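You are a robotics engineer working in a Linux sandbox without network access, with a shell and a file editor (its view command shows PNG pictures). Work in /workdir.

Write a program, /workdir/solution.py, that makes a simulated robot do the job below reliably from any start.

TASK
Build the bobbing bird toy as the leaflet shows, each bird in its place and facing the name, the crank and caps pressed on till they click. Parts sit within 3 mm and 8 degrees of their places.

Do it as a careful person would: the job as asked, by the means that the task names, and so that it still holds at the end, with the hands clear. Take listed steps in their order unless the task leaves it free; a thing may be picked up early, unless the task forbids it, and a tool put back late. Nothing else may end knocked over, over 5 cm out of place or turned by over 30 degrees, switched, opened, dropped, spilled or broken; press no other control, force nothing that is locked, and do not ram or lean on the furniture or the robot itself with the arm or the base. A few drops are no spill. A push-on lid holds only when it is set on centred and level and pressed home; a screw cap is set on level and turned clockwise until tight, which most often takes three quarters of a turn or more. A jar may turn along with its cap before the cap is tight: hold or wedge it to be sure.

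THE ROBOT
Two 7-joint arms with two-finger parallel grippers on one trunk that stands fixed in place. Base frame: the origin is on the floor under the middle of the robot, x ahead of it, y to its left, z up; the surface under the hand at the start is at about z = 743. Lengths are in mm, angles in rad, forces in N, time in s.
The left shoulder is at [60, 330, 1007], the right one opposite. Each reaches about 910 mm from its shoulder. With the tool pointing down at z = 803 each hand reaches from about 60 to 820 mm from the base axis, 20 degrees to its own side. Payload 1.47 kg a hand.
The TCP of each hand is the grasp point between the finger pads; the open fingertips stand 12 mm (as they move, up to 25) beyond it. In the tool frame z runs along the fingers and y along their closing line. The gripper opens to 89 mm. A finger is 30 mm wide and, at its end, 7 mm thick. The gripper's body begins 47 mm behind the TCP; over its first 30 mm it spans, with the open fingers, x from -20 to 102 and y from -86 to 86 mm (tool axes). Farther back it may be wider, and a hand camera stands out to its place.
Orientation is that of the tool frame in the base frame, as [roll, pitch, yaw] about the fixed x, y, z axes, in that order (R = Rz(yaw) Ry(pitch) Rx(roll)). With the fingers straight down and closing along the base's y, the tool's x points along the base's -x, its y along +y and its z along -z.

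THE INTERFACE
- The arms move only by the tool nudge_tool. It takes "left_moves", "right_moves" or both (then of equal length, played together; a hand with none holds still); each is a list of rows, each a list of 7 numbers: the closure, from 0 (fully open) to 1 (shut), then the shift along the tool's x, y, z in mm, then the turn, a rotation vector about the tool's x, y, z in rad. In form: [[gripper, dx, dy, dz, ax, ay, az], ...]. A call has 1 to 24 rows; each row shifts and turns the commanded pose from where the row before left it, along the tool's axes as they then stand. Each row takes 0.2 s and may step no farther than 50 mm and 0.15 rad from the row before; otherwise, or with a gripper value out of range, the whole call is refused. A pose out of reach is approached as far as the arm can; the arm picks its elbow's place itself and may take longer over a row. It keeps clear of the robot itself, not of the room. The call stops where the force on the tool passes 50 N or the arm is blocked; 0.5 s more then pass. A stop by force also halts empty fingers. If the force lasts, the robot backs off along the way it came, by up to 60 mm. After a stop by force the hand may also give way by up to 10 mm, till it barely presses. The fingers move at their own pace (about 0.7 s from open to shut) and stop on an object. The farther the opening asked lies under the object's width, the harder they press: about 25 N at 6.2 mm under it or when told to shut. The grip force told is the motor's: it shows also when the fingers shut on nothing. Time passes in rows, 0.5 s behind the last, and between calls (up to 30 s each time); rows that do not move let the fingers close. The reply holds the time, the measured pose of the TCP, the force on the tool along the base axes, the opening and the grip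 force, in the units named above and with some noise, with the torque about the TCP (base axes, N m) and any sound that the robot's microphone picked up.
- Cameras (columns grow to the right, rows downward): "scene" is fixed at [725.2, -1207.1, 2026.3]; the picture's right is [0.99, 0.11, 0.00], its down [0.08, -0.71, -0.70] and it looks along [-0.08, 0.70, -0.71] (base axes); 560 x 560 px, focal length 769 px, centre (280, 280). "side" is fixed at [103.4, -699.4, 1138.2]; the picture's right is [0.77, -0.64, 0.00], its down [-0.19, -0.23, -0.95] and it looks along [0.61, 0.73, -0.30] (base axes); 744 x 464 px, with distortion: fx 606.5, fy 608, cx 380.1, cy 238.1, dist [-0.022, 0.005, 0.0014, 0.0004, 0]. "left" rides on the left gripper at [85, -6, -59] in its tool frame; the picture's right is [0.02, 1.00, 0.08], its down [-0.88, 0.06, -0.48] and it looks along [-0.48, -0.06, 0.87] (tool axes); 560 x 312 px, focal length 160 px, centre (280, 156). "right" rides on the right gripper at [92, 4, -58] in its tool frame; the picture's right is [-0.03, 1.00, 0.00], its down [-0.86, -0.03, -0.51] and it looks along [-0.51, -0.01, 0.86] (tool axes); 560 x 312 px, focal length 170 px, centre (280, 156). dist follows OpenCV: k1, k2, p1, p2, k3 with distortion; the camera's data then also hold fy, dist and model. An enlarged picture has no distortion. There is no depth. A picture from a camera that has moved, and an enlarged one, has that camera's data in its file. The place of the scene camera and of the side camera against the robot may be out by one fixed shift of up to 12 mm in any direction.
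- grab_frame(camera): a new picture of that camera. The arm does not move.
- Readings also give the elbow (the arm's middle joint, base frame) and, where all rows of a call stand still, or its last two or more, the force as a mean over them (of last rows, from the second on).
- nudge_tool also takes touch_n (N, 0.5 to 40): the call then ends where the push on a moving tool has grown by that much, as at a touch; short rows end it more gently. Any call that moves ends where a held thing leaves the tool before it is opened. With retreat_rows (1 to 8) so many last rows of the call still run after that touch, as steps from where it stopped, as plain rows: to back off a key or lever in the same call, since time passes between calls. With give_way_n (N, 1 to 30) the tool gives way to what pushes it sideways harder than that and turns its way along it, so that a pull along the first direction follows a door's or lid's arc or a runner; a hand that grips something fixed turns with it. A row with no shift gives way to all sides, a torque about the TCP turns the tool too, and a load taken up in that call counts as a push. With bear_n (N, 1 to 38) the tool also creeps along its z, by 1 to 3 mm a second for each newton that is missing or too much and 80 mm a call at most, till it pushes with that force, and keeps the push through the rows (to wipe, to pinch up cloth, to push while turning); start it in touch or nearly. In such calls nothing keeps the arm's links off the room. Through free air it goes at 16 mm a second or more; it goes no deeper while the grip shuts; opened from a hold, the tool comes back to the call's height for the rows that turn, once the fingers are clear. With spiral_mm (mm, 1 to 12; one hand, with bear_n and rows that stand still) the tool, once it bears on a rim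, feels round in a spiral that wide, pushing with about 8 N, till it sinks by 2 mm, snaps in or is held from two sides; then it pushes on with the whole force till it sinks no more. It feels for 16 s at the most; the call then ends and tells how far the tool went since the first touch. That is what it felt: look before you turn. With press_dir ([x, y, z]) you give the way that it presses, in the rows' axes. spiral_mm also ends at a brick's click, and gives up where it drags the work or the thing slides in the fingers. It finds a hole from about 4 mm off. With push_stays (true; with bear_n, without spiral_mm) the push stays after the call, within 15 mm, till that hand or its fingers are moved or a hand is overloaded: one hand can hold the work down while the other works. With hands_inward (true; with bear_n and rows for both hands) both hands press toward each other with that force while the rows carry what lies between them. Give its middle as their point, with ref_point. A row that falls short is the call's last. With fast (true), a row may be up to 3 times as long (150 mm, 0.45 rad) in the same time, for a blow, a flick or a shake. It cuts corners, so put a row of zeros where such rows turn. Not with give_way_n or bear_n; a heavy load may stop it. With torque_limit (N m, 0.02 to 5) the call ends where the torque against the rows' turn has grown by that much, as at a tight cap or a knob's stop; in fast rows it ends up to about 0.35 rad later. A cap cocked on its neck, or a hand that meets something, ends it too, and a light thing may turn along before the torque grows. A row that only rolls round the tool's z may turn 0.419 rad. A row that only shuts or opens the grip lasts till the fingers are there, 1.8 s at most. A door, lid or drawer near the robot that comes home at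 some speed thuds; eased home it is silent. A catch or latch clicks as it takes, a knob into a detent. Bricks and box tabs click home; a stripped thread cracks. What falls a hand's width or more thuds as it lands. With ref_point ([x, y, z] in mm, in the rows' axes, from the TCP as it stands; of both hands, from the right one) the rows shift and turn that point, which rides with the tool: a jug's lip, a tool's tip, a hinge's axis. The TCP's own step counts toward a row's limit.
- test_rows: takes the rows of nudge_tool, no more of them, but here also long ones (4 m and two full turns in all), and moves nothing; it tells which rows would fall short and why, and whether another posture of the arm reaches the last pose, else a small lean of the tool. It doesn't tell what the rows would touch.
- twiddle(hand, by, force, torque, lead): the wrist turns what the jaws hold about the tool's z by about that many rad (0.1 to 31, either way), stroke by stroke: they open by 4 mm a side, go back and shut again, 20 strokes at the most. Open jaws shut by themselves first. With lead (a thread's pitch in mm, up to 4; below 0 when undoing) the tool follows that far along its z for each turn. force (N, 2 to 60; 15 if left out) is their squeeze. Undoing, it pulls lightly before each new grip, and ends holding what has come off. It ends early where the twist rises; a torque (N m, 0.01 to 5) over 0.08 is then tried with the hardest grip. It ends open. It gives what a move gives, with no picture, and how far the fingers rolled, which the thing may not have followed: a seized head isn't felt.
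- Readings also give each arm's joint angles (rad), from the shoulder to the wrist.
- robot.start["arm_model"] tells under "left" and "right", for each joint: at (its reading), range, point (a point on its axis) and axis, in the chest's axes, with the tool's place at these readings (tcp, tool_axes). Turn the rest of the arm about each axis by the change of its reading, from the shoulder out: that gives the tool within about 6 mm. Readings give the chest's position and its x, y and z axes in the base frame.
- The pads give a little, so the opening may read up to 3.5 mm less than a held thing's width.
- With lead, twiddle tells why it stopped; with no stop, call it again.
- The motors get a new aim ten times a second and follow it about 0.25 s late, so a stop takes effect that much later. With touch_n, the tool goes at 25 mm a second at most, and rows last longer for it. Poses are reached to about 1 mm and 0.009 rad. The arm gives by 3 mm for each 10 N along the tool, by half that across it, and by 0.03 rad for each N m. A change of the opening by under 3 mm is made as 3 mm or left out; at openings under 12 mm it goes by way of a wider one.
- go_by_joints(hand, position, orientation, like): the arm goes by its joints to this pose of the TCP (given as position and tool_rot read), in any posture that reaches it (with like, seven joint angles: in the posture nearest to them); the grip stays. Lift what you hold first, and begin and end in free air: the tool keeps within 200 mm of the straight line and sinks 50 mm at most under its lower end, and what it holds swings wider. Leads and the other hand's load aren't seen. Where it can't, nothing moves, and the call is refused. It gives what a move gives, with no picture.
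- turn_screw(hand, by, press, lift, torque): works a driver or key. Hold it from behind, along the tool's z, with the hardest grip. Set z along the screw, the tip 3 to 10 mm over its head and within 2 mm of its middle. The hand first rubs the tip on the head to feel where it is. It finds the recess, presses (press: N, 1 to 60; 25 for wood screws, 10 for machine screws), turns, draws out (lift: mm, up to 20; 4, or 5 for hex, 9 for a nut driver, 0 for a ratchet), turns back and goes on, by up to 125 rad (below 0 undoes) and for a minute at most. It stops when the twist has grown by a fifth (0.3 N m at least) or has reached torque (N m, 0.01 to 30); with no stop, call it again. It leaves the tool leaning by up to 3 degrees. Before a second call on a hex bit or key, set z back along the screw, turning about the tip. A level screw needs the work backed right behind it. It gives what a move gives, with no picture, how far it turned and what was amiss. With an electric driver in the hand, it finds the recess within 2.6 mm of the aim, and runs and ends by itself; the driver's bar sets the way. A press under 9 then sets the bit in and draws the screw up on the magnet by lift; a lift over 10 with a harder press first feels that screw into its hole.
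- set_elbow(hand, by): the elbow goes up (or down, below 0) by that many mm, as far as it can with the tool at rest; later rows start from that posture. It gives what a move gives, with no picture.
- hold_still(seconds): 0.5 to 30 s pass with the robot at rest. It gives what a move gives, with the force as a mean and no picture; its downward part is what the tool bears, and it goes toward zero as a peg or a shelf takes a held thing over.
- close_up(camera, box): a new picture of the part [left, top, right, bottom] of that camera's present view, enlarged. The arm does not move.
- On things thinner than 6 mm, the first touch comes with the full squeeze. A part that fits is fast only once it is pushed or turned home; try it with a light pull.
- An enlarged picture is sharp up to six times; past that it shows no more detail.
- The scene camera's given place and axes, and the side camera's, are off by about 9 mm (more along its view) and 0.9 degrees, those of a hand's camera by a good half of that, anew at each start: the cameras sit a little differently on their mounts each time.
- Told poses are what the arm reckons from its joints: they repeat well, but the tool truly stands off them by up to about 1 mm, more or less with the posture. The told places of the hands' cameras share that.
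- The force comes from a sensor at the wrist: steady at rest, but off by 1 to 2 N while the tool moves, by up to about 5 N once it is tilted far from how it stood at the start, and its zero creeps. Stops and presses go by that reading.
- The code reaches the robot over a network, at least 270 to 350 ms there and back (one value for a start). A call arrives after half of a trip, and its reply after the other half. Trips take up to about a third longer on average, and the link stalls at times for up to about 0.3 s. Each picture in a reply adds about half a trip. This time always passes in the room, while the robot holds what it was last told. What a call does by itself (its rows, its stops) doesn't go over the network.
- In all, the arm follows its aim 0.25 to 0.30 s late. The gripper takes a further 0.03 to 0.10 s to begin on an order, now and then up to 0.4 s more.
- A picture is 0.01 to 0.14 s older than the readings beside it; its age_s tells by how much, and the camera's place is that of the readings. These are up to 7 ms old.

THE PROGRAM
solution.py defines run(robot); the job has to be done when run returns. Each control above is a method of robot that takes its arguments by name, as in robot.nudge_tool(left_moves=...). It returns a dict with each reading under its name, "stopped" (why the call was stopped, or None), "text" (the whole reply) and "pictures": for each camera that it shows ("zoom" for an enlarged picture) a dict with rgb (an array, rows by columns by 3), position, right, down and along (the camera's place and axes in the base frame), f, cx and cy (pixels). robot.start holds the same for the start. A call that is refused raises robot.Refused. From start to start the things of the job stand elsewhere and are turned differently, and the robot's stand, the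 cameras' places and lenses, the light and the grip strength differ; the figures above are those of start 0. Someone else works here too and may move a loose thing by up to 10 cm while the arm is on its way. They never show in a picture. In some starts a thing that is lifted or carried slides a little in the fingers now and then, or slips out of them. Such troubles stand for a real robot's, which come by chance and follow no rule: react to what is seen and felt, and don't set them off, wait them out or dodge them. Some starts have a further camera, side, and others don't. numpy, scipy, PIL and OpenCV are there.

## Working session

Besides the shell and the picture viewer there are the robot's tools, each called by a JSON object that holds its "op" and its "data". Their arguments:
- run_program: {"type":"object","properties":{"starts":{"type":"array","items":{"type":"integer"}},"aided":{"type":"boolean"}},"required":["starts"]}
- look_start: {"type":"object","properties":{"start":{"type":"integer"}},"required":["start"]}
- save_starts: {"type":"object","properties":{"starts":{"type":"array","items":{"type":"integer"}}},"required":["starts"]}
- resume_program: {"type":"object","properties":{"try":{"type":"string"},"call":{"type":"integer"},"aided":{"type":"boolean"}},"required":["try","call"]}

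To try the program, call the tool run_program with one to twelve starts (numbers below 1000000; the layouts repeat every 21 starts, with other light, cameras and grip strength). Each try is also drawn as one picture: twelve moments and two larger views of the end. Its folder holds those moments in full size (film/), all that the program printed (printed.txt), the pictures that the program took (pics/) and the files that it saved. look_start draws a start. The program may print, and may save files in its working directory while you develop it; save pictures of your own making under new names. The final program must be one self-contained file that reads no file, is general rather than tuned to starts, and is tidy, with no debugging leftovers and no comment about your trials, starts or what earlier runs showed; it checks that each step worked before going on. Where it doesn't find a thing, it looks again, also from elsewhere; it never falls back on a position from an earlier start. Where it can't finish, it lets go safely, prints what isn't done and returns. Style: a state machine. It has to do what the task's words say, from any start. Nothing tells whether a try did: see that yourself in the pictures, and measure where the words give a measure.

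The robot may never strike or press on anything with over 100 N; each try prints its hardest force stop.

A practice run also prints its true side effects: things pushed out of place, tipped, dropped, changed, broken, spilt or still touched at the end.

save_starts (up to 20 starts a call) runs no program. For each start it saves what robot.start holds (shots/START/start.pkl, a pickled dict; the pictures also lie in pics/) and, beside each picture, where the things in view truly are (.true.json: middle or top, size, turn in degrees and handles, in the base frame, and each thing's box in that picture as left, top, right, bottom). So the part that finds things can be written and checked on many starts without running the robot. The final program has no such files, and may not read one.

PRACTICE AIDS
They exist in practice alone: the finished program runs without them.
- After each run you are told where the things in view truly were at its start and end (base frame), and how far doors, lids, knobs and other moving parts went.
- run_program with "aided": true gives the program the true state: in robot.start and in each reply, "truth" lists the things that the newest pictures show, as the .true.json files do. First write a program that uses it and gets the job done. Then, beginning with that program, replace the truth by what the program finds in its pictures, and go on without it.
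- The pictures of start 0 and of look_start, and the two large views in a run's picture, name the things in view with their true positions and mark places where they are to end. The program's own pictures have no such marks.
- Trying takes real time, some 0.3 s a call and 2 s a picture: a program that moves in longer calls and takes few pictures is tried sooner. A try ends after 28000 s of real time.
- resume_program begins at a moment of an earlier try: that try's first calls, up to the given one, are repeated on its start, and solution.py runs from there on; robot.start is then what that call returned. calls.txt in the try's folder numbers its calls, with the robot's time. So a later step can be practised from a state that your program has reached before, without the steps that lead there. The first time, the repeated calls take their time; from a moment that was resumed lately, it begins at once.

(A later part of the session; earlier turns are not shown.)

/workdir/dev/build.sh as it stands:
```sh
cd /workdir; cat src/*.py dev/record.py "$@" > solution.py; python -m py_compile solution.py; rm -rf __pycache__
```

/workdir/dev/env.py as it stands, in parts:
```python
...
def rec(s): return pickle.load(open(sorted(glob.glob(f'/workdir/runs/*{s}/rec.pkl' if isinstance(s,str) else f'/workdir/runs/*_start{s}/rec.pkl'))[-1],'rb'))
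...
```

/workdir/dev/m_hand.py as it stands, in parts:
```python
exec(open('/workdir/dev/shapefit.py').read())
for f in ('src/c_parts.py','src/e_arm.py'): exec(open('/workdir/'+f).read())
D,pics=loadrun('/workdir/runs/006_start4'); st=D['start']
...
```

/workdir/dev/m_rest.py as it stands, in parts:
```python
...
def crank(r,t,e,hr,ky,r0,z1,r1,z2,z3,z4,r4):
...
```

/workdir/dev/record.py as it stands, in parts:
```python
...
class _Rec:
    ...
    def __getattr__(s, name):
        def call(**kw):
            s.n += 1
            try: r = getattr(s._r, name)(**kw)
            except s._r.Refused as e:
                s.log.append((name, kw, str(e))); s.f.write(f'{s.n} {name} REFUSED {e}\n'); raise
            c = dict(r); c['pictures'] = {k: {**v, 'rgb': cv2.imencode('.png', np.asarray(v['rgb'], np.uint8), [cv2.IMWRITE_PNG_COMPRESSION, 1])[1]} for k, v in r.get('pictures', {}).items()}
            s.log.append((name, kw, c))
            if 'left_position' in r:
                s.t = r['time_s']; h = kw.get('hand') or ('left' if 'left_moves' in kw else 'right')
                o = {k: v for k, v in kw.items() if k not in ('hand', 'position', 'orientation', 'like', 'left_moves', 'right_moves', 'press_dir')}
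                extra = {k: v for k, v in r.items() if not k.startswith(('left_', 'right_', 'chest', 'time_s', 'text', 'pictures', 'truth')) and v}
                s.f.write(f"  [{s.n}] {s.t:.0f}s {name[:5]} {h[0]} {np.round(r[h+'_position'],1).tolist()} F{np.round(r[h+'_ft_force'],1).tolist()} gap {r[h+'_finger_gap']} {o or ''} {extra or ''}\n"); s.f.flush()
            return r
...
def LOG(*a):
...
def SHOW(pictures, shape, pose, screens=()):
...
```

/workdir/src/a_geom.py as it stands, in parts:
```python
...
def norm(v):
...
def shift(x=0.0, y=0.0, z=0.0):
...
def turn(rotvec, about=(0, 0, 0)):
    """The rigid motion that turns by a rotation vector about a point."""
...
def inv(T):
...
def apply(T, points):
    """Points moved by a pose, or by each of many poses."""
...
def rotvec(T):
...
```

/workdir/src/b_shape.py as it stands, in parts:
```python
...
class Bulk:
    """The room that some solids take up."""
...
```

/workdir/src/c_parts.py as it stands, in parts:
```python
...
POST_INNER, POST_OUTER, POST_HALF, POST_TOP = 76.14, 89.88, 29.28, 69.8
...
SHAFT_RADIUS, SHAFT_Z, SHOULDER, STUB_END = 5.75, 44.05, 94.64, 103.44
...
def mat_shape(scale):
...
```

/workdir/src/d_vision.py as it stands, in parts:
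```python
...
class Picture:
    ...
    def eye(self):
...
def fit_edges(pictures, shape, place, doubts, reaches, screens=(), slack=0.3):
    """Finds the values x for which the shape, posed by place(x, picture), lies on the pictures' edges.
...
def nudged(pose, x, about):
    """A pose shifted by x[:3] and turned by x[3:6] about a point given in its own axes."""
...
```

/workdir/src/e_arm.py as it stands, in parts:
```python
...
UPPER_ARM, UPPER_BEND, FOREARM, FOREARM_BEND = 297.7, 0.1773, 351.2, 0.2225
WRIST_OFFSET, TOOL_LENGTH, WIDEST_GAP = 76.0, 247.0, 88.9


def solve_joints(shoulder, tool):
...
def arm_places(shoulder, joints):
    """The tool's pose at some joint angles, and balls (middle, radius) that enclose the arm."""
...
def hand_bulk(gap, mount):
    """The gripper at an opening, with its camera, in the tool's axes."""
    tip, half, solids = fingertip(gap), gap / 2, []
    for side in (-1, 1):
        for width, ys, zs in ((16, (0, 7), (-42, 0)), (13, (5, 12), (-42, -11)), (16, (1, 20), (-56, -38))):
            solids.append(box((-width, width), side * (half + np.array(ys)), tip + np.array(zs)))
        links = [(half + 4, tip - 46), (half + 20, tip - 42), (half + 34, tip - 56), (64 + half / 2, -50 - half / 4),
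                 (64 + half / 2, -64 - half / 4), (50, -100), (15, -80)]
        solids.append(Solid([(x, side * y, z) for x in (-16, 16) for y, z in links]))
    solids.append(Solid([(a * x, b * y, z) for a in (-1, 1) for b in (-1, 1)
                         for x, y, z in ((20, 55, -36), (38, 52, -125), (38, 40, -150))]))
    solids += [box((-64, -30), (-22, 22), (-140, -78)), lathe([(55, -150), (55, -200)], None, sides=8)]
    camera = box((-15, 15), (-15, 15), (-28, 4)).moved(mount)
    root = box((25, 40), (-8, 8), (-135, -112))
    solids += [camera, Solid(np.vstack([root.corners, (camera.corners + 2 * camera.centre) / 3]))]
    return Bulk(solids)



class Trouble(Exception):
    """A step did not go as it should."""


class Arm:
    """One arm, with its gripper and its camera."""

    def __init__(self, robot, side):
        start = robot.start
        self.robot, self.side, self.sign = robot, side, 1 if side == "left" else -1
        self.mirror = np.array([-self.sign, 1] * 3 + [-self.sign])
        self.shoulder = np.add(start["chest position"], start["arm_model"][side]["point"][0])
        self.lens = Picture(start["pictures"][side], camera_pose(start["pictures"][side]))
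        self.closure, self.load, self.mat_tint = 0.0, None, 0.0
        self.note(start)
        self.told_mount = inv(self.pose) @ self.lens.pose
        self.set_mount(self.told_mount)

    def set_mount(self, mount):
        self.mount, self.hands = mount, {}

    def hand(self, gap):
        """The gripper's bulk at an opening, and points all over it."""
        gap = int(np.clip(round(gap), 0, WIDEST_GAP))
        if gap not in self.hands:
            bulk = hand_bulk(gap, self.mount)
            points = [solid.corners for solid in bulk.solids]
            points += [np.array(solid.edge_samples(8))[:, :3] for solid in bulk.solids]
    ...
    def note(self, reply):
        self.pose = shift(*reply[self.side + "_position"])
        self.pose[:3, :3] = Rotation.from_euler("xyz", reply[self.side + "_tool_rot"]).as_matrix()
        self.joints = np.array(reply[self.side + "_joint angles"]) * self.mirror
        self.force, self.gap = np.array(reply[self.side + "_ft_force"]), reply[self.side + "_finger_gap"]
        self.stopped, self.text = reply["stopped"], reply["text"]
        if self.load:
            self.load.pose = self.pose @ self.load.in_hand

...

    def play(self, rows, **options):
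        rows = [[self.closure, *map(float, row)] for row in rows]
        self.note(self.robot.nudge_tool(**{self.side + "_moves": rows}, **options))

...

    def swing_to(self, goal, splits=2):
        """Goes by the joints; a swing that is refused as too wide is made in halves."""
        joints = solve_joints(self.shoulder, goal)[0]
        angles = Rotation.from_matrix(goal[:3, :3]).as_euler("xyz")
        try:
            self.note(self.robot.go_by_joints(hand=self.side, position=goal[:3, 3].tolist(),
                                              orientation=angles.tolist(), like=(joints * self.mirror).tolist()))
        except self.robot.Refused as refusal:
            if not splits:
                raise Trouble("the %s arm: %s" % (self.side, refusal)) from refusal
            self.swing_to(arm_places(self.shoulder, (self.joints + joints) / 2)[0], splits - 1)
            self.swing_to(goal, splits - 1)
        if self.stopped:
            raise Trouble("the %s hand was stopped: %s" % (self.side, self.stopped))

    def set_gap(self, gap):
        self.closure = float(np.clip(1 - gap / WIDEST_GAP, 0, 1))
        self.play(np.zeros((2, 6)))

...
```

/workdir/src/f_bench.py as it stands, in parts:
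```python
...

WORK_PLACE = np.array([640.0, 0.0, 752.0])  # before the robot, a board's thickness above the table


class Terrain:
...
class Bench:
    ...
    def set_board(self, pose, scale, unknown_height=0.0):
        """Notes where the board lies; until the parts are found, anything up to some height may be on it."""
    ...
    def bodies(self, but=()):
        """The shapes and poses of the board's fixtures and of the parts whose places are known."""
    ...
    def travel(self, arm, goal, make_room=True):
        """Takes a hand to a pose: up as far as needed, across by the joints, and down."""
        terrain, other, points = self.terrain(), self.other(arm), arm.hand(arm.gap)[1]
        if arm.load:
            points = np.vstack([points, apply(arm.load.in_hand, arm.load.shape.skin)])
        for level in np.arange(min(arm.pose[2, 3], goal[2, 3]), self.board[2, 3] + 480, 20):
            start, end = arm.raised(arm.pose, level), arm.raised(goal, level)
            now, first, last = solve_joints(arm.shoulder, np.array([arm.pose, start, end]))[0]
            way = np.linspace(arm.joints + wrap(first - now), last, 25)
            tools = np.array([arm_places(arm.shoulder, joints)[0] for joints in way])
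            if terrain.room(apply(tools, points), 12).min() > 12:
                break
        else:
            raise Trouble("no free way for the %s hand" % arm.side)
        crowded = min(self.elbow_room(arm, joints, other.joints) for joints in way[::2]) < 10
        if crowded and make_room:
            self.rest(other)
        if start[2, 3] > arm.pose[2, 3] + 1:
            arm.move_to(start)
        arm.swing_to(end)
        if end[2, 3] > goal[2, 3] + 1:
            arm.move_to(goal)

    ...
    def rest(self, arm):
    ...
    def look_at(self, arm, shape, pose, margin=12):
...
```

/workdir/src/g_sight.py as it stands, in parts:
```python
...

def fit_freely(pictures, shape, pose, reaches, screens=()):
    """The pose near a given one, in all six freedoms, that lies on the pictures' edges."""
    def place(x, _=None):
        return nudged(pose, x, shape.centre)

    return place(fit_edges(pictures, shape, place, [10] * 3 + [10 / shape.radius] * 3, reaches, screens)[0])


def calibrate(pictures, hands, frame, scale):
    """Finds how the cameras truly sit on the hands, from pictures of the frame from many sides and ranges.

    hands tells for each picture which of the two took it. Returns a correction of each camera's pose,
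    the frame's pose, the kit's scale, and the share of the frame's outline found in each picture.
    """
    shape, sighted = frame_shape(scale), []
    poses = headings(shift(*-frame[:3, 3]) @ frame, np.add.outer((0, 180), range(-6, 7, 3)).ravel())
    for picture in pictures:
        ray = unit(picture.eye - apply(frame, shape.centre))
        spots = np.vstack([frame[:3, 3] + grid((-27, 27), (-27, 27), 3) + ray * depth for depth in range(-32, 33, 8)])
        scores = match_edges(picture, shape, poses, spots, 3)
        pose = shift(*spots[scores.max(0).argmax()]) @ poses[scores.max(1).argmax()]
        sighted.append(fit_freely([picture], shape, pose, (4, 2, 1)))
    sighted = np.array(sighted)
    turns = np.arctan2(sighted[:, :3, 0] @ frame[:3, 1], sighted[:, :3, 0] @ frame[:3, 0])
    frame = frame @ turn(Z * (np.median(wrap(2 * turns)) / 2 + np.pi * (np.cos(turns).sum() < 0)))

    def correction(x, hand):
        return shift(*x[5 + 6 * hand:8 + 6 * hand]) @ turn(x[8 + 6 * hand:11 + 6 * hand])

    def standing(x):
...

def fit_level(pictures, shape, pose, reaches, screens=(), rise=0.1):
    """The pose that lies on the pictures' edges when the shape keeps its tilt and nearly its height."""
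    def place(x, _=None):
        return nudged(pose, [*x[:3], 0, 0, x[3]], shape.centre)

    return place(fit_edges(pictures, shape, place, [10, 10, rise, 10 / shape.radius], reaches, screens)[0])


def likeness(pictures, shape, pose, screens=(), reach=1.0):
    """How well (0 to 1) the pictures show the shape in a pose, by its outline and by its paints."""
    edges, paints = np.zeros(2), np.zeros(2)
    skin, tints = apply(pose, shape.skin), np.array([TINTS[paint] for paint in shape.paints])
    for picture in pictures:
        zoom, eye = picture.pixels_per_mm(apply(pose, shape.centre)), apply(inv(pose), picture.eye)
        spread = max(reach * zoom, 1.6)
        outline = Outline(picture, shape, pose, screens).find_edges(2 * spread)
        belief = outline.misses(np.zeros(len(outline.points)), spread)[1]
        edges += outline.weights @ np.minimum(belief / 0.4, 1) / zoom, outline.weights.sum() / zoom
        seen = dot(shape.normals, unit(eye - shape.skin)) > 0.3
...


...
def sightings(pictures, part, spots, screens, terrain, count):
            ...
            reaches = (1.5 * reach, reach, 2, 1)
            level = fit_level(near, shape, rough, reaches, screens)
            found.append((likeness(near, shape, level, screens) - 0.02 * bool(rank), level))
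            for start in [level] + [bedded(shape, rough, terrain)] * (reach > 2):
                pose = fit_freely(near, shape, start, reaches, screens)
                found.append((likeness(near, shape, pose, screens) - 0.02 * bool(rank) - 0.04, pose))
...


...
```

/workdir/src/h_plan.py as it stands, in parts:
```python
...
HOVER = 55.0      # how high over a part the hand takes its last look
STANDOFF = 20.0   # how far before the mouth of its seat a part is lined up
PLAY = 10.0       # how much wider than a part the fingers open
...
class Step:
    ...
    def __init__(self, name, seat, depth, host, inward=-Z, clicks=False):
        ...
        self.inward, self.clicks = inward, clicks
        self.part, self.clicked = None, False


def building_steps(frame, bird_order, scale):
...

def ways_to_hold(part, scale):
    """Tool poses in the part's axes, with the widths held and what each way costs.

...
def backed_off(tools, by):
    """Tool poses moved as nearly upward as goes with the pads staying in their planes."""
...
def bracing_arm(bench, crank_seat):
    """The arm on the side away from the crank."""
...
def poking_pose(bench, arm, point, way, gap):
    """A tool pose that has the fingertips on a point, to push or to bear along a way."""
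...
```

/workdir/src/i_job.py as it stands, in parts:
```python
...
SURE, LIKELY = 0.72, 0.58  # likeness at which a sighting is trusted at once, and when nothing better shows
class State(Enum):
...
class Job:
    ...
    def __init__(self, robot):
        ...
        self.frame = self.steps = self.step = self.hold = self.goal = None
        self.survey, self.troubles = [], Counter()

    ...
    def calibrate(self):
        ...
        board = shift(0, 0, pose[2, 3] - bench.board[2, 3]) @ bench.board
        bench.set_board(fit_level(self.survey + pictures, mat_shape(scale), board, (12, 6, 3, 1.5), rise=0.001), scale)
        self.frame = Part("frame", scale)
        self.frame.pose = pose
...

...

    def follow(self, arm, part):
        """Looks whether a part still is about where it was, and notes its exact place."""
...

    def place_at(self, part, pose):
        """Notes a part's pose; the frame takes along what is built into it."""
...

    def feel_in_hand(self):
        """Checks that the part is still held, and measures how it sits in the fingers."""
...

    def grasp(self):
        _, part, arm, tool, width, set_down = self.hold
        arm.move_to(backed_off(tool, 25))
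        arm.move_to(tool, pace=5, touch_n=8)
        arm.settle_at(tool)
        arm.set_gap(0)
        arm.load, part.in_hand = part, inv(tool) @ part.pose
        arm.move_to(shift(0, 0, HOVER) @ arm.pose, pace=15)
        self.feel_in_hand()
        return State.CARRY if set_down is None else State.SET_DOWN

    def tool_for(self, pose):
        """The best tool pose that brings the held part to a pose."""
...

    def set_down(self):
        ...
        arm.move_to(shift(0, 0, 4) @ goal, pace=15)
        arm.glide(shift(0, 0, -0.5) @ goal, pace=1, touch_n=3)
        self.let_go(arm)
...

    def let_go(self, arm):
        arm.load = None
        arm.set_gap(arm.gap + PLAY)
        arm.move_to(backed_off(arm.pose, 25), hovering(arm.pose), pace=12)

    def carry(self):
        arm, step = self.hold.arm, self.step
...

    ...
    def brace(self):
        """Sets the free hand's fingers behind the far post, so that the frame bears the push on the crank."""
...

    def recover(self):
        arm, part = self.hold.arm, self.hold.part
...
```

```bash
cd /workdir && cat > /tmp/x/q1.py <<'E'
exec(open('/workdir/dev/env.py').read())
R=rec(sys.argv[1]); a,b=int(sys.argv[2]),int(sys.argv[3])
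def P(r,s):
    T=shift(*r[s+'_position']); T[:3,:3]=Rotation.from_euler('xyz',r[s+'_tool_rot']).as_matrix(); return T
cmd={}
for n,(name,kw,r) in enumerate(R['log'],1):
    if isinstance(r,str) or 'left_position' not in r: continue
    if name=='go_by_joints':
        s=kw['hand']; cmd[s]=P({s+'_position':kw['position'],s+'_tool_rot':kw['orientation']},s)
    else:
        s='left' if 'left_moves' in kw else 'right'
        for row in kw[s+'_moves']: cmd[s]=cmd[s]@shift(*row[1:4])@turn(row[4:])
    if a<=n<=b:
        m=P(r,s)
        print(n,name[:2],s[0],cmd[s][:3,3],(m-cmd[s])[:3,3].round(1),(1000*rotvec(m@inv(cmd[s]))).round(0),r[s+'_tool_rot'],r[s+'_ft_force'],'STOP' if r['stopped'] else '', r['left_position'] if 'bear_n' in kw else '',r['left_ft_force'] if 'bear_n' in kw else '')
print(R['log'][107][2]['text'])
E
python /tmp/x/q1.py 009_start4 61 132
```

```text
61 go r [689.5 -69.9 839.7] [-0.2  0.  -0.3] [ 2.  0. -1.] [3.117, -0.002, 1.573] [-0.3, -0.2, -0.1]   
63 nu r [689.24 -69.77 809.99] [ 0.1 -0.2  1.2] [ 4.  1. -3.] [3.117, -0.002, 1.571] [-0.3, 0.0, -0.1]   
64 nu r [689.61 -69.58 783.48] [-0.  -0.7  0.8] [-3.  0.  2.] [3.116, 0.007, 1.579] [-0.2, 0.1, 0.1]   
65 nu r [689.66 -68.98 783.88] [-0.6 -0.2  0.6] [-0.  0. -1.] [3.117, -0.002, 1.57] [-0.3, -0.1, -0.1]   
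66 nu r [690.21 -69.49 784.08] [-0.5 -0.9  0.1] [ 2.  1. -5.] [3.117, -0.002, 1.57] [-0.2, -0.1, 0.1]   
67 nu r [690.16 -68.79 784.58] [ 0.1 -0.2 -0.1] [4. 1. 1.] [3.117, -0.002, 1.579] [0.0, -0.1, -0.1]   
68 nu r [690.16 -68.79 784.58] [ 0.2 -0.3  0. ] [4. 1. 1.] [3.117, -0.002, 1.579] [-0.2, -0.1, -0.1]   
69 nu r [690.09 -68.58 839.58] [-0.6 -0.8 -0.5] [4. 1. 1.] [3.117, -0.002, 1.579] [-0.3, -0.1, -0.8]   
71 nu r [690.02 -68.35 899.58] [-0.7 -1.1 -0.3] [4. 1. 1.] [3.117, -0.002, 1.579] [-0.1, 0.1, -0.6]   
72 go r [548.47 -45.97 899.1 ] [-0.4 -0.2  0.3] [-5. -3.  3.] [-3.141, 0.003, 1.553] [-0.2, 0.0, -0.4]   
73 nu r [548.73 -45.51 856.84] [-0.2 -0.2 -0.3] [-2. -2. -2.] [-3.137, -0.005, 1.545] [-0.4, 0.0, -0.2]   
76 nu r [548.33 -45.63 840.43] [-0.   0.1  1. ] [ 0. -1.  2.] [-3.138, -0.005, 1.553] [-0.5, 0.0, -0.3]   
77 nu r [548.14 -45.99 839.12] [ 0.1  0.5 -0.3] [ 3.  0. -3.] [-3.138, -0.005, 1.544] [-0.2, 0.0, -0.3]   
78 nu r [548.06 -46.34 840.42] [-0.6 -0.3 -0.5] [-2. -1.  1.] [-3.14, 0.003, 1.553] [-0.3, 0.0, -0.5]   
79 nu r [548.65 -45.51 804.37] [-0.3 -0.6  1.7] [0. 0. 4.] [-3.138, -0.005, 1.553] [-1.4, -0.5, 2.9]   
80 nu r [548.65 -45.51 804.37] [-0.5 -0.7  0. ] [0. 0. 3.] [-3.138, -0.005, 1.552] [-0.4, 0.0, -0.1]   
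81 nu r [548.73 -45.5  859.37] [-1.2 -0.8 -0.2] [0. 0. 4.] [-3.138, -0.005, 1.553] [-0.3, 0.0, -0.3]   
84 nu r [548.73 -45.5  859.37] [-1.1 -0.8 -0.1] [0. 0. 3.] [-3.138, -0.005, 1.552] [-0.2, 0.1, -0.2]   
85 nu r [548.72 -45.49 896.8 ] [-1.2 -0.8 -0.6] [0. 0. 4.] [-3.138, -0.005, 1.553] [-0.4, 0.0, -0.2]   
86 go r [ 534.55 -281.46  896.73] [-0.6 -0.4  0.2] [ 5. -4. -1.] [3.138, -0.005, 1.578] [-0.3, -0.2, 0.1]   
87 nu r [ 534.89 -281.32  836.55] [-0.4  0.1 -0.2] [-4. -2. -1.] [-3.14, 0.009, 1.578] [-0.3, 0.0, 0.1]   
89 nu r [ 534.75 -281.09  806.87] [ 0.4  0.2 -0.2] [-4.  3.  2.] [-3.137, 0.0, 1.578] [-0.4, 0.0, -0.2]   
90 nu r [ 534.13 -281.18  781.89] [-0.1 -0.1 -0.3] [-2. -1. -3.] [3.138, -0.002, 1.569] [-0.3, 0.0, 0.0]   
91 nu r [ 534.55 -280.97  782.01] [ 0.3  0.2 -0.4] [ 0. -5.  0.] [3.138, -0.002, 1.578] [-0.2, 0.0, 0.0]   
92 nu r [ 534.07 -281.26  782.13] [-0.1 -0.  -0.9] [ 0. -0.  3.] [-3.137, 0.0, 1.578] [-0.3, 0.1, -0.2]   
93 nu r [ 534.49 -281.05  782.65] [0.6 0.2 0.1] [ 0.  6. -2.] [-3.136, 0.0, 1.569] [-0.3, -0.1, -0.2]   
94 nu r [ 534.49 -281.05  782.65] [ 0.6  0.2 -0. ] [ 0.  6. -2.] [-3.136, 0.0, 1.569] [-0.2, 0.0, -0.2]   
95 nu r [ 534.18 -281.05  837.65] [-0.4  0.  -0. ] [ 0.  2. -2.] [-3.14, 0.0, 1.569] [-0.3, 0.0, -0.4]   
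97 go r [ 547.49 -185.    807.64] [-0.4 -1.1 -0. ] [2. 2. 2.] [-3.14, 0.007, 1.536] [-0.3, -0.1, -0.2]   
101 nu l [ 430.    286.86 1052.26] [-0.3 -0.6 -0.5] [ 2. -2.  1.] [3.138, 0.3, 2.356] [0.2, -0.4, -0.3]   
102 go l [553.82  75.48 851.75] [-0.2 -1.1 -0.3] [1. 1. 0.] [-3.141, 0.208, 1.547] [-0.2, -0.6, -0.4]   
103 nu l [554.06  76.51 812.  ] [-0.4 -0.4 -0.1] [-2.  0.  2.] [3.141, 0.213, 1.548] [0.1, -0.2, 0.2]   
104 nu l [553.86  63.9  811.82] [-0.3  0.1  0.2] [-4. -0.  4.] [3.141, 0.211, 1.548] [-0.5, 1.7, 0.5]   
105 nu r [ 548.73 -166.76  807.74] [-0.1 -0.2  0.5] [ 4.  3. -2.] [-3.14, 0.007, 1.526] [-0.4, 0.1, -0.2]   
106 nu r [ 548.43 -167.62  807.26] [ 0.1 -0.4 -0.4] [-2.  1.  2.] [3.14, 0.015, 1.534] [-0.4, -0.1, -0.4]   
107 nu r [ 548.23 -167.48  808.09] [ 0.4 -0.4  0.1] [-0.  3. -3.] [-3.14, 0.007, 1.525] [-0.2, -0.1, -0.5]   
108 nu r [ 548.21 -154.08  807.62] [ 0.3 -3.  -0. ] [2. 4. 0.] [-3.14, 0.007, 1.534] [-0.3, -0.7, -0.2] STOP  
109 nu r [ 548.21 -154.08  807.62] [1.9 4.3 0.2] [-9.  4. -9.] [-3.14, 0.018, 1.525] [-0.9, -12.2, 1.6]  [555.3, 70.5, 811.1] [-0.5, 8.8, 0.4]
110 nu r [ 548.21 -154.08  807.62] [ 3.4 13.7 -0.3] [-14.   7. -12.] [-3.138, 0.023, 1.522] [-2.1, -20.9, 3.9]  [556.8, 76.1, 810.9] [0.3, 15.8, 1.4]
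111 nu r [ 548.21 -154.08  807.62] [ 5.7 23.  -0.4] [-15.   8. -14.] [-3.137, 0.024, 1.52] [-3.1, -33.5, 6.3]  [558.9, 84.6, 810.5] [0.5, 26.9, 2.6]
112 nu l [554.2   75.9  811.87] [ 3.6 15.6 -2. ] [19.  3. 13.] [-3.138, 0.188, 1.558] [1.3, 20.0, 0.0]   
113 nu r [ 548.21 -154.08  807.62] [ 4.6 30.5 -1.5] [-5.  9. -7.] [-3.135, 0.014, 1.527] [-1.3, -25.1, 3.0]   
114 nu r [ 547.87 -154.36  862.62] [ 2.2 33.9 -3.1] [-28.   7.  -2.] [-3.138, 0.037, 1.532] [-2.1, -19.6, 0.1]   
115 go l [ 430.    285.75 1048.15] [ 0.  -0.3  0.7] [ 3. -2. -2.] [3.138, 0.299, 2.353] [0.0, -0.4, 0.0]   
118 nu r [ 547.59 -155.49  902.61] [ 1.5 48.1 -0.2] [-3.  1. -4.] [3.14, 0.012, 1.53] [-0.5, 0.0, -0.6]   
119 go r [ 430.   -354.25 1048.15] [ 0.5 -1.1  0.2] [-4. -4. -3.] [-3.136, 0.3, -2.358] [-0.4, -0.1, -0.4]   
120 nu l [ 430.    285.75 1048.15] [ 0.  -0.1  0.3] [-3. -1. -2.] [-3.14, 0.303, 2.355] [0.3, -0.2, -0.1]   
121 go l [459.29  -5.   828.24] [ 0.3 -0.8  0.3] [-2.  2. -3.] [3.14, -0.002, -1.749] [0.1, -0.2, 0.2]   
123 nu l [458.79  -3.97 797.98] [-0.2 -0.3 -0.6] [ 3. -1. -3.] [-3.14, 0.005, -1.747] [0.0, -0.3, 0.0]   
124 nu l [459.22  -4.57 773.82] [ 0.2 -0.3  1.2] [-2. -7. -1.] [-3.134, -0.004, -1.745] [-0.8, 0.3, 2.5]   
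125 nu l [458.85  -4.49 772.06] [ 1.3 -0.6  3. ] [ -3. -12.   1.] [-3.137, 0.0, -1.744] [-1.1, 1.1, 5.4]   
126 nu l [457.77  -4.21 770.22] [ 2.  -0.9  4.9] [ -5. -13.   6.] [-3.14, -0.002, -1.742] [-0.2, 1.5, 8.4]   
127 nu l [456.99  -3.92 768.37] [ 2.6 -1.   6.5] [ -9. -18.   6.] [-3.136, -0.003, -1.747] [-0.4, 1.5, 9.7]   
128 nu l [456.99  -3.92 768.37] [ 3.1 -1.4  6.5] [ -8. -14.   1.] [-3.14, -0.002, -1.752] [-0.5, 1.2, 10.9]   
129 nu l [457.77  -4.34 823.36] [-0.5 -0.2  0.3] [-1. -3. -1.] [3.131, 0.002, -1.754] [0.1, -0.3, -0.9]   
131 nu l [457.89  -4.4  863.36] [-0.2 -0.3  0.5] [-1. -3. -1.] [3.131, 0.002, -1.754] [0.5, -0.2, -1.1]   
132 go l [550.92 -45.83 893.54] [-0.1 -0.5  0.1] [0. 2. 3.] [-3.138, -0.002, 1.55] [0.2, -0.2, -1.1]   
time_s: 195.6
left_position: [553.9, 63.8, 811.9]
left_tool_rot: [3.141, 0.211, 1.548]
left_ft_force: [0.2, 0.6, 0.0]
left_ft_torque: [0.05, 0.01, 0.01]
left_finger_gap: 29.7
left_grasp_force: 0.4
left_joint angles: [0.424, 0.45, 0.019, 1.941, 0.295, 0.684, 1.765]
left_elbow: [219.1, 257.0, 1247.9]
right_position: [548.5, -157.1, 807.6]
right_tool_rot: [-3.14, 0.007, 1.534]
right_ft_force: [-0.3, -0.7, -0.2]
right_ft_torque: [0.03, -0.05, 0.01]
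right_finger_gap: 38.7
right_grasp_force: 27.5
right_joint angles: [0.307, 0.382, 0.037, 2.033, -0.03, 0.731, -1.171]
right_elbow: [209.9, -280.0, 1259.1]
right joints allow a turn about the tool's z of: [4.887, -2.443]
chest position: [-0.0, -0.2, 1007.1]
chest axes: [[1.0, 0.0, 0.0], [0.0, 1.0, 0.0], [0.0, 0.0, 1.0]]
stopped in row 7 (right hand): the force on the tool changed by as much as was asked; the commanded pose now lies on the row's line, as far along as the tool got
```

```bash
cd /workdir && cat > /tmp/x/q2.py <<'E'
exec(open('/workdir/dev/env.py').read())
from scipy.optimize import nnls
def P(r,s):
    T=shift(*r[s+'_position']); T[:3,:3]=Rotation.from_euler('xyz',r[s+'_tool_rot']).as_matrix(); return T
def jac(sh,q):
    T=arm_places(sh,q)[0]; J=[]
    for k in range(7):
        U=arm_places(sh,q+1e-5*np.eye(7)[k])[0]; J.append(np.r_[(U-T)[:3,3],1000*rotvec(U@inv(T))]/1e-5)
    return np.array(J).T/1000
S=[]
for nm in sys.argv[1:]:
  R=rec(nm); cmd={}
  class Rb: start=R['start']
  arms={s:Arm(Rb,s) for s in('left','right')}
  for n,(name,kw,r) in enumerate(R['log'],1):
    if isinstance(r,str) or 'left_position' not in r: continue
    if name=='go_by_joints':
        s=kw['hand']; cmd[s]=P({s+'_position':kw['position'],s+'_tool_rot':kw['orientation']},s)
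    else:
      for s in arms:
        if s+'_moves' not in kw: continue
        if r['stopped'] or 'bear_n' in kw: cmd.pop(s,None)
        if s in cmd:
          for row in kw[s+'_moves']: cmd[s]=cmd[s]@shift(*row[1:4])@turn(row[4:])
    for s in cmd:
        F=np.r_[r[s+'_ft_force'],r[s+'_ft_torque']]
        if norm(F[:3])>5:
            a=arms[s]; m=P(r,s); q=np.array(r[s+'_joint angles'])*a.mirror
            S.append((nm[-7:],n,s[0],np.r_[(m-cmd[s])[:3,3],1000*rotvec(m@inv(cmd[s]))],F,jac(a.shoulder,q),m))
W=np.array([1,1,1,.12,.12,.12])
def cols(F,J,m):
    z=m[:3,2]; al=z*(z@F[:3])
    return np.array([J[:,k]*(J[:,k]@F) for k in range(7)]+[np.r_[al,0,0,0],np.r_[F[:3]-al,0,0,0],np.r_[0,0,0,F[3:]]]).T
A=np.vstack([cols(*s[4:])*W[:,None] for s in S]); b=np.hstack([s[3]*W for s in S])
x,res=nnls(A,b); print(len(S),x,res/len(b)**.5)
for s in S[::max(len(S)//20,1)]: print(*s[:3],s[4][:3],s[3].round(1),(s[3]-cols(*s[4:])@x).round(1))
E
python /tmp/x/q2.py 009_start4 009_start14 009_start20; grep -h "heard\|TROUBLE\|follow\|calibration" runs/009_start14/log.txt runs/009_start20/log.txt | cut -c1-200 | sed 's/{"[lr][a-z]* joints[^]]*]//'
```

```text
23 [ 0.31  0.72  1.72  1.32  0.    0.56  9.08  0.28  0.15 22.94] 0.3554192613313522
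_start4 109 l [-0.5  8.8  0.4] [ 1.4  6.6 -0.7  5.4  1.4  9.5] [ 0.1  0.   0.2 -3.7  0.6  2.2]
_start4 110 l [ 0.3 15.8  1.4] [ 2.9 12.2 -0.9 12.3  1.3 14.5] [-0.1  0.3 -0.1 -4.1  0.1  3.5]
_start4 111 l [ 0.5 26.9  2.6] [ 5.  20.7 -1.3 23.4  4.1 16.9] [-0.1  0.6 -0.2 -1.9  3.1  1.9]
_start4 112 l [ 1.3 20.   0. ] [ 3.6 15.6 -2.  19.4  3.1 13.1] [-0.1  0.3 -0.1 -1.4  1.1  0.3]
_start4 113 l [ 1.  20.3  0.1] [ 3.5 15.8 -2.  18.3  1.2 10.5] [-0.   0.4 -0.1 -3.2 -0.1  1.9]
_start4 114 l [ 1.3 19.3 -3.2] [ 3.  14.5 -3.5  1.4  3.5  8.1] [ 0.3 -0.2  0.3 -6.7  1.   0.7]
_start4 125 l [-1.1  1.1  5.4] [  1.3  -0.6   3.   -3.1 -11.8   1.4] [ 0.3 -0.1 -0.1 -1.3 -3.6 -0.9]
_start4 126 l [-0.2  1.5  8.4] [  2.   -0.9   4.9  -5.3 -13.1   6.1] [-0.3 -0.1 -0.3 -1.6 -0.3  3.2]
_start4 127 l [-0.4  1.5  9.7] [  2.6  -1.    6.5  -9.2 -18.    5.7] [-0.   0.1  0.4 -4.2 -1.5  1. ]
_start4 128 l [-0.5  1.2 10.9] [  3.1  -1.4   6.5  -7.6 -14.2   0.7] [ 0.5  0.1 -0.2 -3.6 -2.4  0.1]
start14 108 l [1.7 8.3 0.5] [ 1.8  5.8  0.1  7.3 -1.1  6.2] [-0.8 -1.2  0.1 -0.5  0.7 -0.7]
start14 109 l [ 2.7 14.6  0.6] [ 4.  11.9  0.  14.1 -2.4 13.2] [-0.2 -0.5  0.3 -1.9  1.4  0.6]
start14 110 l [ 5.6 26.6  0.5] [ 7.8 23.1 -0.2 29.4 -7.4 18.6] [ 0.2  0.5  0.4  2.4 -0.1  0.5]
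start14 111 l [ 3.4 21.2  1.4] [ 5.9 17.5 -0.5 22.9 -4.2 13.2] [ 0.2 -0.3 -0.6  1.8  2.  -1.3]
start14 112 l [ 4.1 21.1 -0.4] [ 5.4 18.  -0.5 22.9 -4.3  9.2] [-0.1  0.1  0.4  1.3  2.4 -1.5]
start14 113 l [ 4.3 18.9 -3. ] [ 4.2 15.5 -2.7  7.3 -1.1  8.2] [-0.3 -0.5 -0.2 -0.9  0.3 -0. ]
start20 258 l [-1.4  1.   4.8] [-0.6  0.2  3.  -2.7 -0.8  1.1] [-1.4  0.1  0.2 -0.2  2.6  0.6]
start20 290 r [ 1.7 -8.1 -0.1] [ 3.  -5.9 -0.3 -7.4 -4.2 -0.9] [-0.1  0.6  0.6  3.  -0.1  2.1]
start20 291 r [  3.2 -15.8   1.1] [  6.1 -12.3  -0.3 -16.6  -4.9  -3.4] [-0.   0.2  0.4  1.4  1.8  3.1]
start20 292 r [  5.  -25.    2.6] [ 10.5 -20.9  -0.3 -30.   -9.   -9.4] [ 0.9 -1.3  0.2 -3.1  0.  -1.1]
start20 293 r [  4.4 -18.8   1.9] [  7.5 -14.2  -0.6 -23.6  -6.   -5.2] [-0.   0.8 -0.4 -2.9  1.7  2.7]
start20 294 r [  4.4 -19.4   1.9] [  7.7 -14.7  -0.6 -23.6  -6.   -5.2] [ 0.1  0.7 -0.3 -1.8  2.   1.3]
start20 295 r [  4.4 -17.6  -2.5] [  6.  -13.8  -3.6 -10.5  -0.9  -7. ] [-0.1  0.7 -0.2 -0.2  1.6  1.8]
[58] calibration 0.97 [0.72 0.89 0.74 0.92 0.91 0.9  0.74 0.93 0.95 0.94 0.89 0.82 0.9  0.95 0.96 0.89] [  2.09   2.04 -14.69   6.38   2.66   0.68] [-2.22 -0.78 -0.41  0.1  -7.67 10.57]
[61] follow camshaft 0.83 [-0.02 -0.21  0.  ] [0.   0.   0.05]
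[74] follow frame 0.91 [ 0.35 -0.21  0.02] [ 0.    0.   -0.02]
[81] follow frame 0.9 [ 0.17 -0.22  0.01] [0.   0.   0.06]
[87] follow crank 0.95 [-0.56  0.32 -0.02] [-0.   -0.   -0.72]
[98] follow frame 0.97 [-0.41  0.71  0.02] [0.   0.   0.05]
[99] follow camshaft 0.88 [-0.05 -0.44  0.03] [ 0.    0.   -0.05]
  [108] 190s nudge r [555.4, -125.5, 804.7] F[-2.7, -11.1, 3.7] gap 37.6 {'bear_n': 15} , 'heard': 'snap'}
heard: snap
[115] follow frame 0.18 [ 2.48  0.25 -0.  ] [0.  0.  2.7]
[121] follow deck 0.93 [-0.55  0.86 -0.01] [-0. -0.  0.]
[133] follow frame 0.0 [ 0.37 -0.9   0.  ] [0.   0.   0.11]
[133] TROUBLE the frame isn't where it was
[212] TROUBLE not found: deck
[56] calibration 0.96 [0.88 0.94 0.83 0.91 0.91 0.9  0.85 0.91 0.9  0.89 0.91 0.78 0.93 0.93] [-2.81  3.98  2.58  3.34  3.77  1.22] [-2.72 -8.01 -9.82  3.71  5.42 -1.16]
[138] TROUBLE not found: green bird
[193] calibration 0.96 [0.88 0.95 0.79 0.91 0.89 0.88 0.92 0.81 0.92 0.9  0.93 0.89 0.84] [-0.22 -0.34 -0.37 -1.99 -0.82  0.37] [-0.09 -0.07 -0.77  1.44  2.08  1.11]
[241] follow camshaft 0.84 [-0.29  0.89  0.  ] [-0.    0.   -0.05]
[254] follow frame 0.86 [-0.43  0.05  0.07] [0.   0.   0.01]
[261] follow frame 0.88 [-0.37 -0.37  0.08] [0.   0.   0.19]
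[267] follow crank 0.94 [ 1.75 -1.4   0.01] [ 0.   -0.   -1.14]
[280] follow frame 0.92 [-0.18 -1.01  0.09] [0.   0.   0.14]
[281] follow camshaft 0.92 [-0.61 -0.14  0.08] [ 0.    0.   -0.21]
  [290] 527s nudge l [523.7, 244.5, 814.2] F[-3.8, 10.4, 1.8] gap 36.7 {'bear_n': 15} , 'heard': 'snap'}
heard: snap
[297] follow frame 0.13 [-1.44 -3.48 -0.  ] [0.   0.   0.83]
[303] follow deck 0.43 [-0.84 -4.53  0.01] [ 0.    0.   -0.15]
[303] TROUBLE it isn't where it was
[312] follow deck 0.92 [-0.65 -0.28  0.12] [ 0.   -0.   -0.11]
[324] follow frame 0.0 [0. 0. 0.] [ 0.  0. -0.]
[324] TROUBLE the frame isn't where it was
[334] follow deck 0.85 [-0.15 -1.27  0.12] [ 0.    0.   -0.02]
[345] follow frame 0.0 [0. 0. 0.] [ 0.  0. -0.]
[345] TROUBLE the frame isn't where it was
[355] follow deck 0.8 [-0.49 -0.93  0.15] [ 0.    0.   -0.03]
[366] follow frame 0.0 [0. 0. 0.] [ 0.  0. -0.]
[366] TROUBLE the frame isn't where it was
```

```bash
cd /workdir && python - <<'E'
import re
def sub(f,a,b,n=1):
    s=open(f).read(); assert s.count(a)>=1,(f,a); assert n!=1 or s.count(a)==1,(f,a,s.count(a)); open(f,'w').write(s.replace(a,b))
def between(f,a,b,new):
    s=open(f).read(); i=s.index(a); j=s.index(b,i) if b else len(s); open(f,'w').write(s[:i]+new+s[j:])
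open('dev/ed.py','w').write('''def sub(f,a,b,n=1):
    f='/workdir/'+f; s=open(f).read(); assert s.count(a)>=1,(f,a); assert n!=1 or s.count(a)==1,(f,a,s.count(a)); open(f,'w').write(s.replace(a,b))
def between(f,a,b,new):
    f='/workdir/'+f; s=open(f).read(); i=s.index(a); j=s.index(b,i) if b else len(s); open(f,'w').write(s[:i]+new+s[j:])
''')
sub('dev/record.py',"('left_', 'right_', 'chest'","('left', 'right', 'chest'")
sub('dev/record.py',"extra = {k: v for","extra = {k: str(v)[:90] for")
f='src/e_arm.py'
sub(f,"WRIST_OFFSET, TOOL_LENGTH, WIDEST_GAP = 76.0, 247.0, 88.9\n","""WRIST_OFFSET, TOOL_LENGTH, WIDEST_GAP = 76.0, 247.0, 88.9
JOINT_GIVE = np.array([0.3, 0.7, 1.7, 1.3, 0.3, 0.6, 3.0]) / 1e6  # rad for each N mm
""")
sub(f,"""    return Bulk(solids)



class Trouble""",'''    return Bulk(solids)


def straight_way(start, goal, count):
    """Evenly spaced poses that lead from one pose to another."""
    change = inv(start) @ goal
    return [start @ shift(*change[:3, 3] * share) @ turn(rotvec(change) * share)
            for share in np.arange(1, count + 1) / count]


def play(ways, **options):
    """One call that takes one hand, or both, through poses: a row for each."""
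    moves = {}
    for arm, way in ways.items():
        changes = inv(np.array([arm.aim, *way[:-1]])) @ way
        rows = np.c_[np.full(len(way), arm.closure), changes[:, :3, 3], rotvec(changes)]
        moves[arm.side + "_moves"] = rows.tolist()
    reply = next(iter(ways)).robot.nudge_tool(**moves, **options)
    for arm, way in ways.items():
        arm.note(reply)
        if arm.stopped:
            passed = [pose for pair in zip([arm.aim, *way], way) for pose in straight_way(*pair, 30)]
            arm.aim = min(passed, key=lambda pose: np.sum(((pose - arm.pose) * [50, 50, 50, 1]) ** 2))
        else:
            arm.aim = way[-1]
        if norm(arm.force) < 4 and norm((arm.aim - arm.pose)[:3, 3]) > 6:
            LOG("AIM LOST", (arm.aim - arm.pose)[:3, 3])
            arm.aim = arm.pose


class Trouble''')
sub(f,'''    """One arm, with its gripper and its camera."""''','''    """One arm, with its gripper and its camera. pose is where the tool is, aim where it is told to be."""''')
sub(f,"""self.closure, self.load, self.mat_tint = 0.0, None, 0.0
        self.note(start)
""","""self.closure, self.load, self.mat_tint, self.clicks = 0.0, None, 0.0, 0
        self.note(start)
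        self.aim = self.pose
""")
sub(f,"""self.stopped, self.text = reply["stopped"], reply["text"]
""","""self.stopped = reply["stopped"]
        self.clicks += any(sound in str(reply.get("heard")) for sound in ("snap", "click"))
""")
between(f,"    def play(self, rows","    def swing_to",'''    def pushing(self, pose, point, force):
        """The aim that keeps the tool in a pose although the arm gives as it pushes on a point."""
        tool, contact = arm_places(self.shoulder, self.joints)[0], apply(inv(pose), point)
        levers = [apply(arm_places(self.shoulder, self.joints + step)[0], contact) - apply(tool, contact)
                  for step in np.eye(7) / 1e4]
        bent = arm_places(self.shoulder, self.joints + JOINT_GIVE * 1e4 * (levers @ force))[0]
        give = 0.15 * (force + pose[:3, 2] * (pose[:3, 2] @ force))
        twist = 3e-5 * np.cross(point - pose[:3, 3], force)
        return nudged(pose @ inv(tool) @ bent, [*give, *twist], (0, 0, 0))

    def glide(self, *goals, pace=30.0, **options):
        """Moves in straight lines through some poses, by so many mm a row."""
        way = []
        for start, goal in zip((self.aim, *goals), goals):
            change = inv(start) @ goal
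            way += straight_way(start, goal, int(max(norm(change[:3, 3]) / pace, norm(rotvec(change)) / 0.1)) + 1)
        for first in range(0, len(way), 24):
            play({self: way[first:first + 24]}, **options)
            if self.stopped:
                break

    def move_to(self, *goals, **options):
        """Glides through free air."""
        self.glide(*goals, **options)
        if self.stopped:
            raise Trouble("the %s hand was stopped: %s" % (self.side, self.stopped))

    def settle_at(self, goal, point, way):
        """Goes to a pose and trims it till a point that rides with the tool is true across a way."""
        aim = goal
        for allowed in (0.45, 0.55, 0.7, np.inf):
            self.move_to(aim, pace=10)
            error = point - apply(self.pose @ inv(goal), point)
            error -= way * (way @ error)
            LOG("settle", error, 1000 * rotvec(goal @ inv(self.pose)))
            if norm(error) < allowed:
                break
            aim = shift(*0.8 * error) @ aim

''')
sub(f,"""like=(joints * self.mirror).tolist()))
""","""like=(joints * self.mirror).tolist()))
            self.aim = self.pose if self.stopped else goal
""")
sub(f,"self.play(np.zeros((2, 6)))","play({self: [self.aim] * 2})")

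f='src/f_bench.py'
open(f,'a').write('''

def press_home(pushes, travel):
    """Pushes harder step by step till something clicks, and eases off again.

    Each push is an arm, a point and a way. The first one presses, and may go so many mm; a second holds against it.
    """
    anchors, (presser, _, inward) = {arm: arm.pose for arm, _, _ in pushes}, pushes[0]
    clicks, sideways = presser.clicks, np.zeros(3)
    for force in range(8, 70, 5):
        play({arm: straight_way(arm.aim, arm.pushing(anchors[arm], point, force * way + sideways), 3)
              for arm, point, way in pushes})
        gone = sum((arm.pose - anchors[arm])[:3, 3] @ way for arm, _, way in pushes)
        felt = -presser.force @ inward
        LOG("press", force, felt, gone, *[(arm.pose - anchors[arm])[:3, 3] for arm in anchors])
        if presser.clicks > clicks or presser.stopped or felt > HARDEST_PRESS or gone > travel:
            break
        if len(pushes) == 1:
            sideways += 0.6 * (presser.force + felt * inward)
    play({arm: straight_way(arm.aim, arm.pose, 5) for arm in anchors})
''')
sub(f,"a board's thickness above the table\n","a board's thickness above the table\nHARDEST_PRESS = 41.0\n")

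f='src/i_job.py'
between(f,"    def follow(self","    def place_at",'''    def follow(self, arm, part, doubts=None):
        """Looks whether a part still is about where it was, and notes its exact place."""
        bench, shape = self.bench, part.shape
        pictures, screens = [bench.look_at(arm, shape, part.pose)], bench.bodies([part])
        pose = fit_pose(pictures, shape, part.pose, doubts or level_doubts(shape), (4, 2, 1, 0.6), screens)
        score = likeness(pictures, shape, pose, screens)
        LOG("follow", part.name, score, apply(pose, shape.centre) - apply(part.pose, shape.centre), 57.3 * rotvec(pose @ inv(part.pose)))
        SHOW(pictures, shape, pose, screens)
        if score > LIKELY:
            self.place_at(part, pose)
        return score > LIKELY

''')
between(f,"    def grasp(self)","    def tool_for",'''    def grasp(self):
        _, part, arm, tool, _, set_down = self.hold
        arm.move_to(backed_off(tool, 25), tool, pace=5, touch_n=5)
        astray = (inv(arm.pose) @ tool)[:3, 3]
        LOG("grasp", astray)
        arm.set_gap(0)
        arm.load, part.in_hand = part, shift(astray[0], 0, astray[2]) @ inv(tool) @ part.pose
        arm.move_to(shift(0, 0, HOVER) @ tool, pace=12)
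        self.feel_in_hand()
        return State.CARRY if set_down is None else State.SET_DOWN

''')
sub(f,"arm.glide(shift(0, 0, -0.5) @ goal, pace=1, touch_n=3)","arm.glide(shift(0, 0, -1.5) @ goal, pace=1.5, touch_n=4)")
sub(f,"""        arm.load = None
        arm.set_gap(arm.gap + PLAY)
""","""        arm.glide(arm.pose)
        arm.load = None
        arm.set_gap(arm.gap + PLAY)
""")
between(f,"    def carry(self)","    def recover",'''    def before_seat(self, by):
        """The tool's pose when the part is so many mm before the mouth of its seat."""
        return shift(*-self.inward() * (self.step.depth + by)) @ self.goal

    def carry(self):
        """Brings the part before its seat; the deck, which would hide the frame, stops beside it."""
        self.goal, self.misses = self.tool_for(self.seat()), 0
        aside = self.frame.pose[:3, 1] * -np.sign(self.frame.pose[0, 1]) * (self.step.name == "deck")
        self.bench.travel(self.hold.arm, shift(*85 * aside) @ self.before_seat(STANDOFF))
        if not self.follow(self.hold.arm, self.frame):
            raise Trouble("the frame isn't where it was")
        return State.LINE_UP

    def line_up(self):
        arm, part, step = self.hold.arm, self.hold.part, self.step
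        host, seat = step.host.part, nearest_twin(part, self.seat(), self.goal @ part.in_hand)
        if host is not self.frame:
            if not self.follow(arm, host, step.host.play):
                raise Trouble("the %s isn't in its place" % host.name)
            mouth = seat[:3, 3] - self.inward() * step.depth
            astray = host.pose @ inv(nearest_twin(host, self.frame.pose @ step.host.seat, host.pose))
            seat = shift(*apply(astray, mouth) - mouth) @ seat
            LOG("host", apply(astray, mouth) - mouth)
        if step.name == "crank" and not self.brace:
            self.set_brace()
        self.goal = seat @ inv(part.in_hand)
        arm.move_to(self.before_seat(12), pace=15)
        self.feel_in_hand()
        self.goal = seat @ inv(part.in_hand)
        return State.INSERT

    def set_brace(self):
        """Sets the free hand's fingers behind the far post, so that the frame bears the push on the crank."""
        bench, way = self.bench, -self.inward()
        arm = bracing_arm(bench, self.seat())
        point = apply(self.frame.pose, np.array([-POST_OUTER, 0, SHAFT_Z]) * bench.scale)
        pose = poking_pose(bench, arm, point, way, 30)
        arm.set_gap(30)
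        bench.travel(arm, shift(*-way * 12) @ pose, make_room=False)
        arm.glide(pose, pace=3, touch_n=4)
        self.brace = [(arm, point, way)]

    def lift_brace(self):
        while self.brace:
            arm, _, way = self.brace.pop()
            arm.move_to(shift(*-way * 12) @ arm.pose, pace=5)
            self.bench.rest(arm)

    def insert(self):
        """Slides the part in; where it catches on the mouth, it is drawn back to be tried a little aside."""
        arm, part, step, inward = self.hold.arm, self.hold.part, self.step, self.inward()
        clicks = arm.clicks
        aside = apply(turn(inward * 2.4 * self.misses), 0.85 * self.misses ** 0.5 * self.frame.pose[:3, 1])
        self.goal = shift(*aside) @ self.goal
        arm.settle_at(self.before_seat(3), self.seat()[:3, 3] - inward * (step.depth + 3), inward)
        arm.glide(shift(*inward * (step.depth + 6)) @ arm.aim, pace=2.5, touch_n=6)
        short = (self.goal - arm.pose)[:3, 3] @ inward
        LOG("short", step.name, short, (arm.pose - self.goal)[:3, 3])
        if short > (step.depth - 3.5 if step.clicks or "bird" in step.name else 2.5):
            self.misses += 1
            arm.move_to(self.before_seat(STANDOFF), pace=8)
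            if self.misses > 8:
                raise Trouble("it doesn't go in")
            return State.LINE_UP
        if step.clicks and arm.clicks == clicks:
            press_home([(arm, apply(part.pose, (0, 0, 7)), inward), *self.brace], short + (6 if self.brace else 2))
        step.clicked = arm.clicks > clicks
        LOG("seated", step.name, step.clicked, (arm.pose - self.goal)[:3, 3])
        return State.RELEASE

    def release(self):
        arm = self.hold.arm
        if self.brace:
            arm.glide(shift(*-self.inward() * 1.5) @ arm.pose)
        self.let_go(arm)
        self.lift_brace()
        return State.CHECK

    def check(self):
        arm, part, step = self.hold.arm, self.hold.part, self.step
        self.follow(arm, self.frame)
        seat = part.pose = nearest_twin(part, self.seat(), part.pose)
        self.follow(arm, part, list(step.play + np.r_[3 * abs(step.inward), 0, 0, 0]))
        LOG("check", part.name, apply(inv(self.frame.pose) @ part.pose, part.shape.centre) - apply(inv(self.frame.pose) @ seat, part.shape.centre))
        step.part, part.pose = part, seat
        return State.PLAN

''')
sub(f,"self.survey, self.troubles = [], Counter()","self.survey, self.brace, self.misses, self.troubles = [], [], 0, Counter()")
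sub(f,'''        if arm.load:
            self.let_go(arm)
        pictures = self.bench.look_round''','''        self.lift_brace()
        if arm.load and arm.gap > 5 or part.pose is None:
            return State.FINISH
        arm.load = None
        arm.set_gap(88)
        pictures = self.bench.look_round''')
f='src/g_sight.py'
between(f,"def fit_freely","def calibrate",'''def fit_pose(pictures, shape, pose, doubts, reaches, screens=()):
    """The pose near a given one that lies on the pictures' edges; doubts are for its shift and its turn."""
    def place(x, _=None):
        return nudged(pose, x, shape.centre)

    slack = 0.3 if len(pictures) > 1 else 0.01
    return place(fit_edges(pictures, shape, place, doubts, reaches, screens, slack)[0])


def free_doubts(shape):
    return [10, 10, 10] + [10 / shape.radius] * 3


def level_doubts(shape):
    return [10, 10, 0.01, 1e-5, 1e-5, 10 / shape.radius]


''')
between(f,"def fit_level","def likeness","")
sub(f,"fit_freely([picture], shape, pose, (4, 2, 1))","fit_pose([picture], shape, pose, free_doubts(shape), (4, 2, 1))")
sub(f,"fit_level(near, shape, rough, reaches, screens)","fit_pose(near, shape, rough, level_doubts(shape), reaches, screens)")
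sub(f,"fit_freely(near, shape, start, reaches, screens)","fit_pose(near, shape, start, free_doubts(shape), reaches, screens)")
sub('src/i_job.py',"""        bench.set_board(fit_level(self.survey + pictures, mat_shape(scale), board, (12, 6, 3, 1.5), rise=0.001), scale)
""","""        shape = mat_shape(scale)
        bench.set_board(fit_pose(self.survey + pictures, shape, board, level_doubts(shape), (12, 6, 3, 1.5)), scale)
""")
f='src/h_plan.py'
sub(f,"        self.part, self.clicked = None, False\n","""        self.part, self.clicked = None, False
        self.play = [2, 2, 0.01] + ([0.05] * 3 if name == "rod" or "bird" in name else [1e-5, 1e-5, 0.05])
""")
sub(f,"def ways_to_hold",'''def nearest_twin(part, pose, like):
    """Of the poses in which a part looks just as in a given one, that which is turned most like another."""
    twins = pose @ part.twins
    return twins[np.argmin(norm(rotvec(inv(like) @ twins)))]


def ways_to_hold''')
E
sh dev/build.sh
```

```text
(no output)
```

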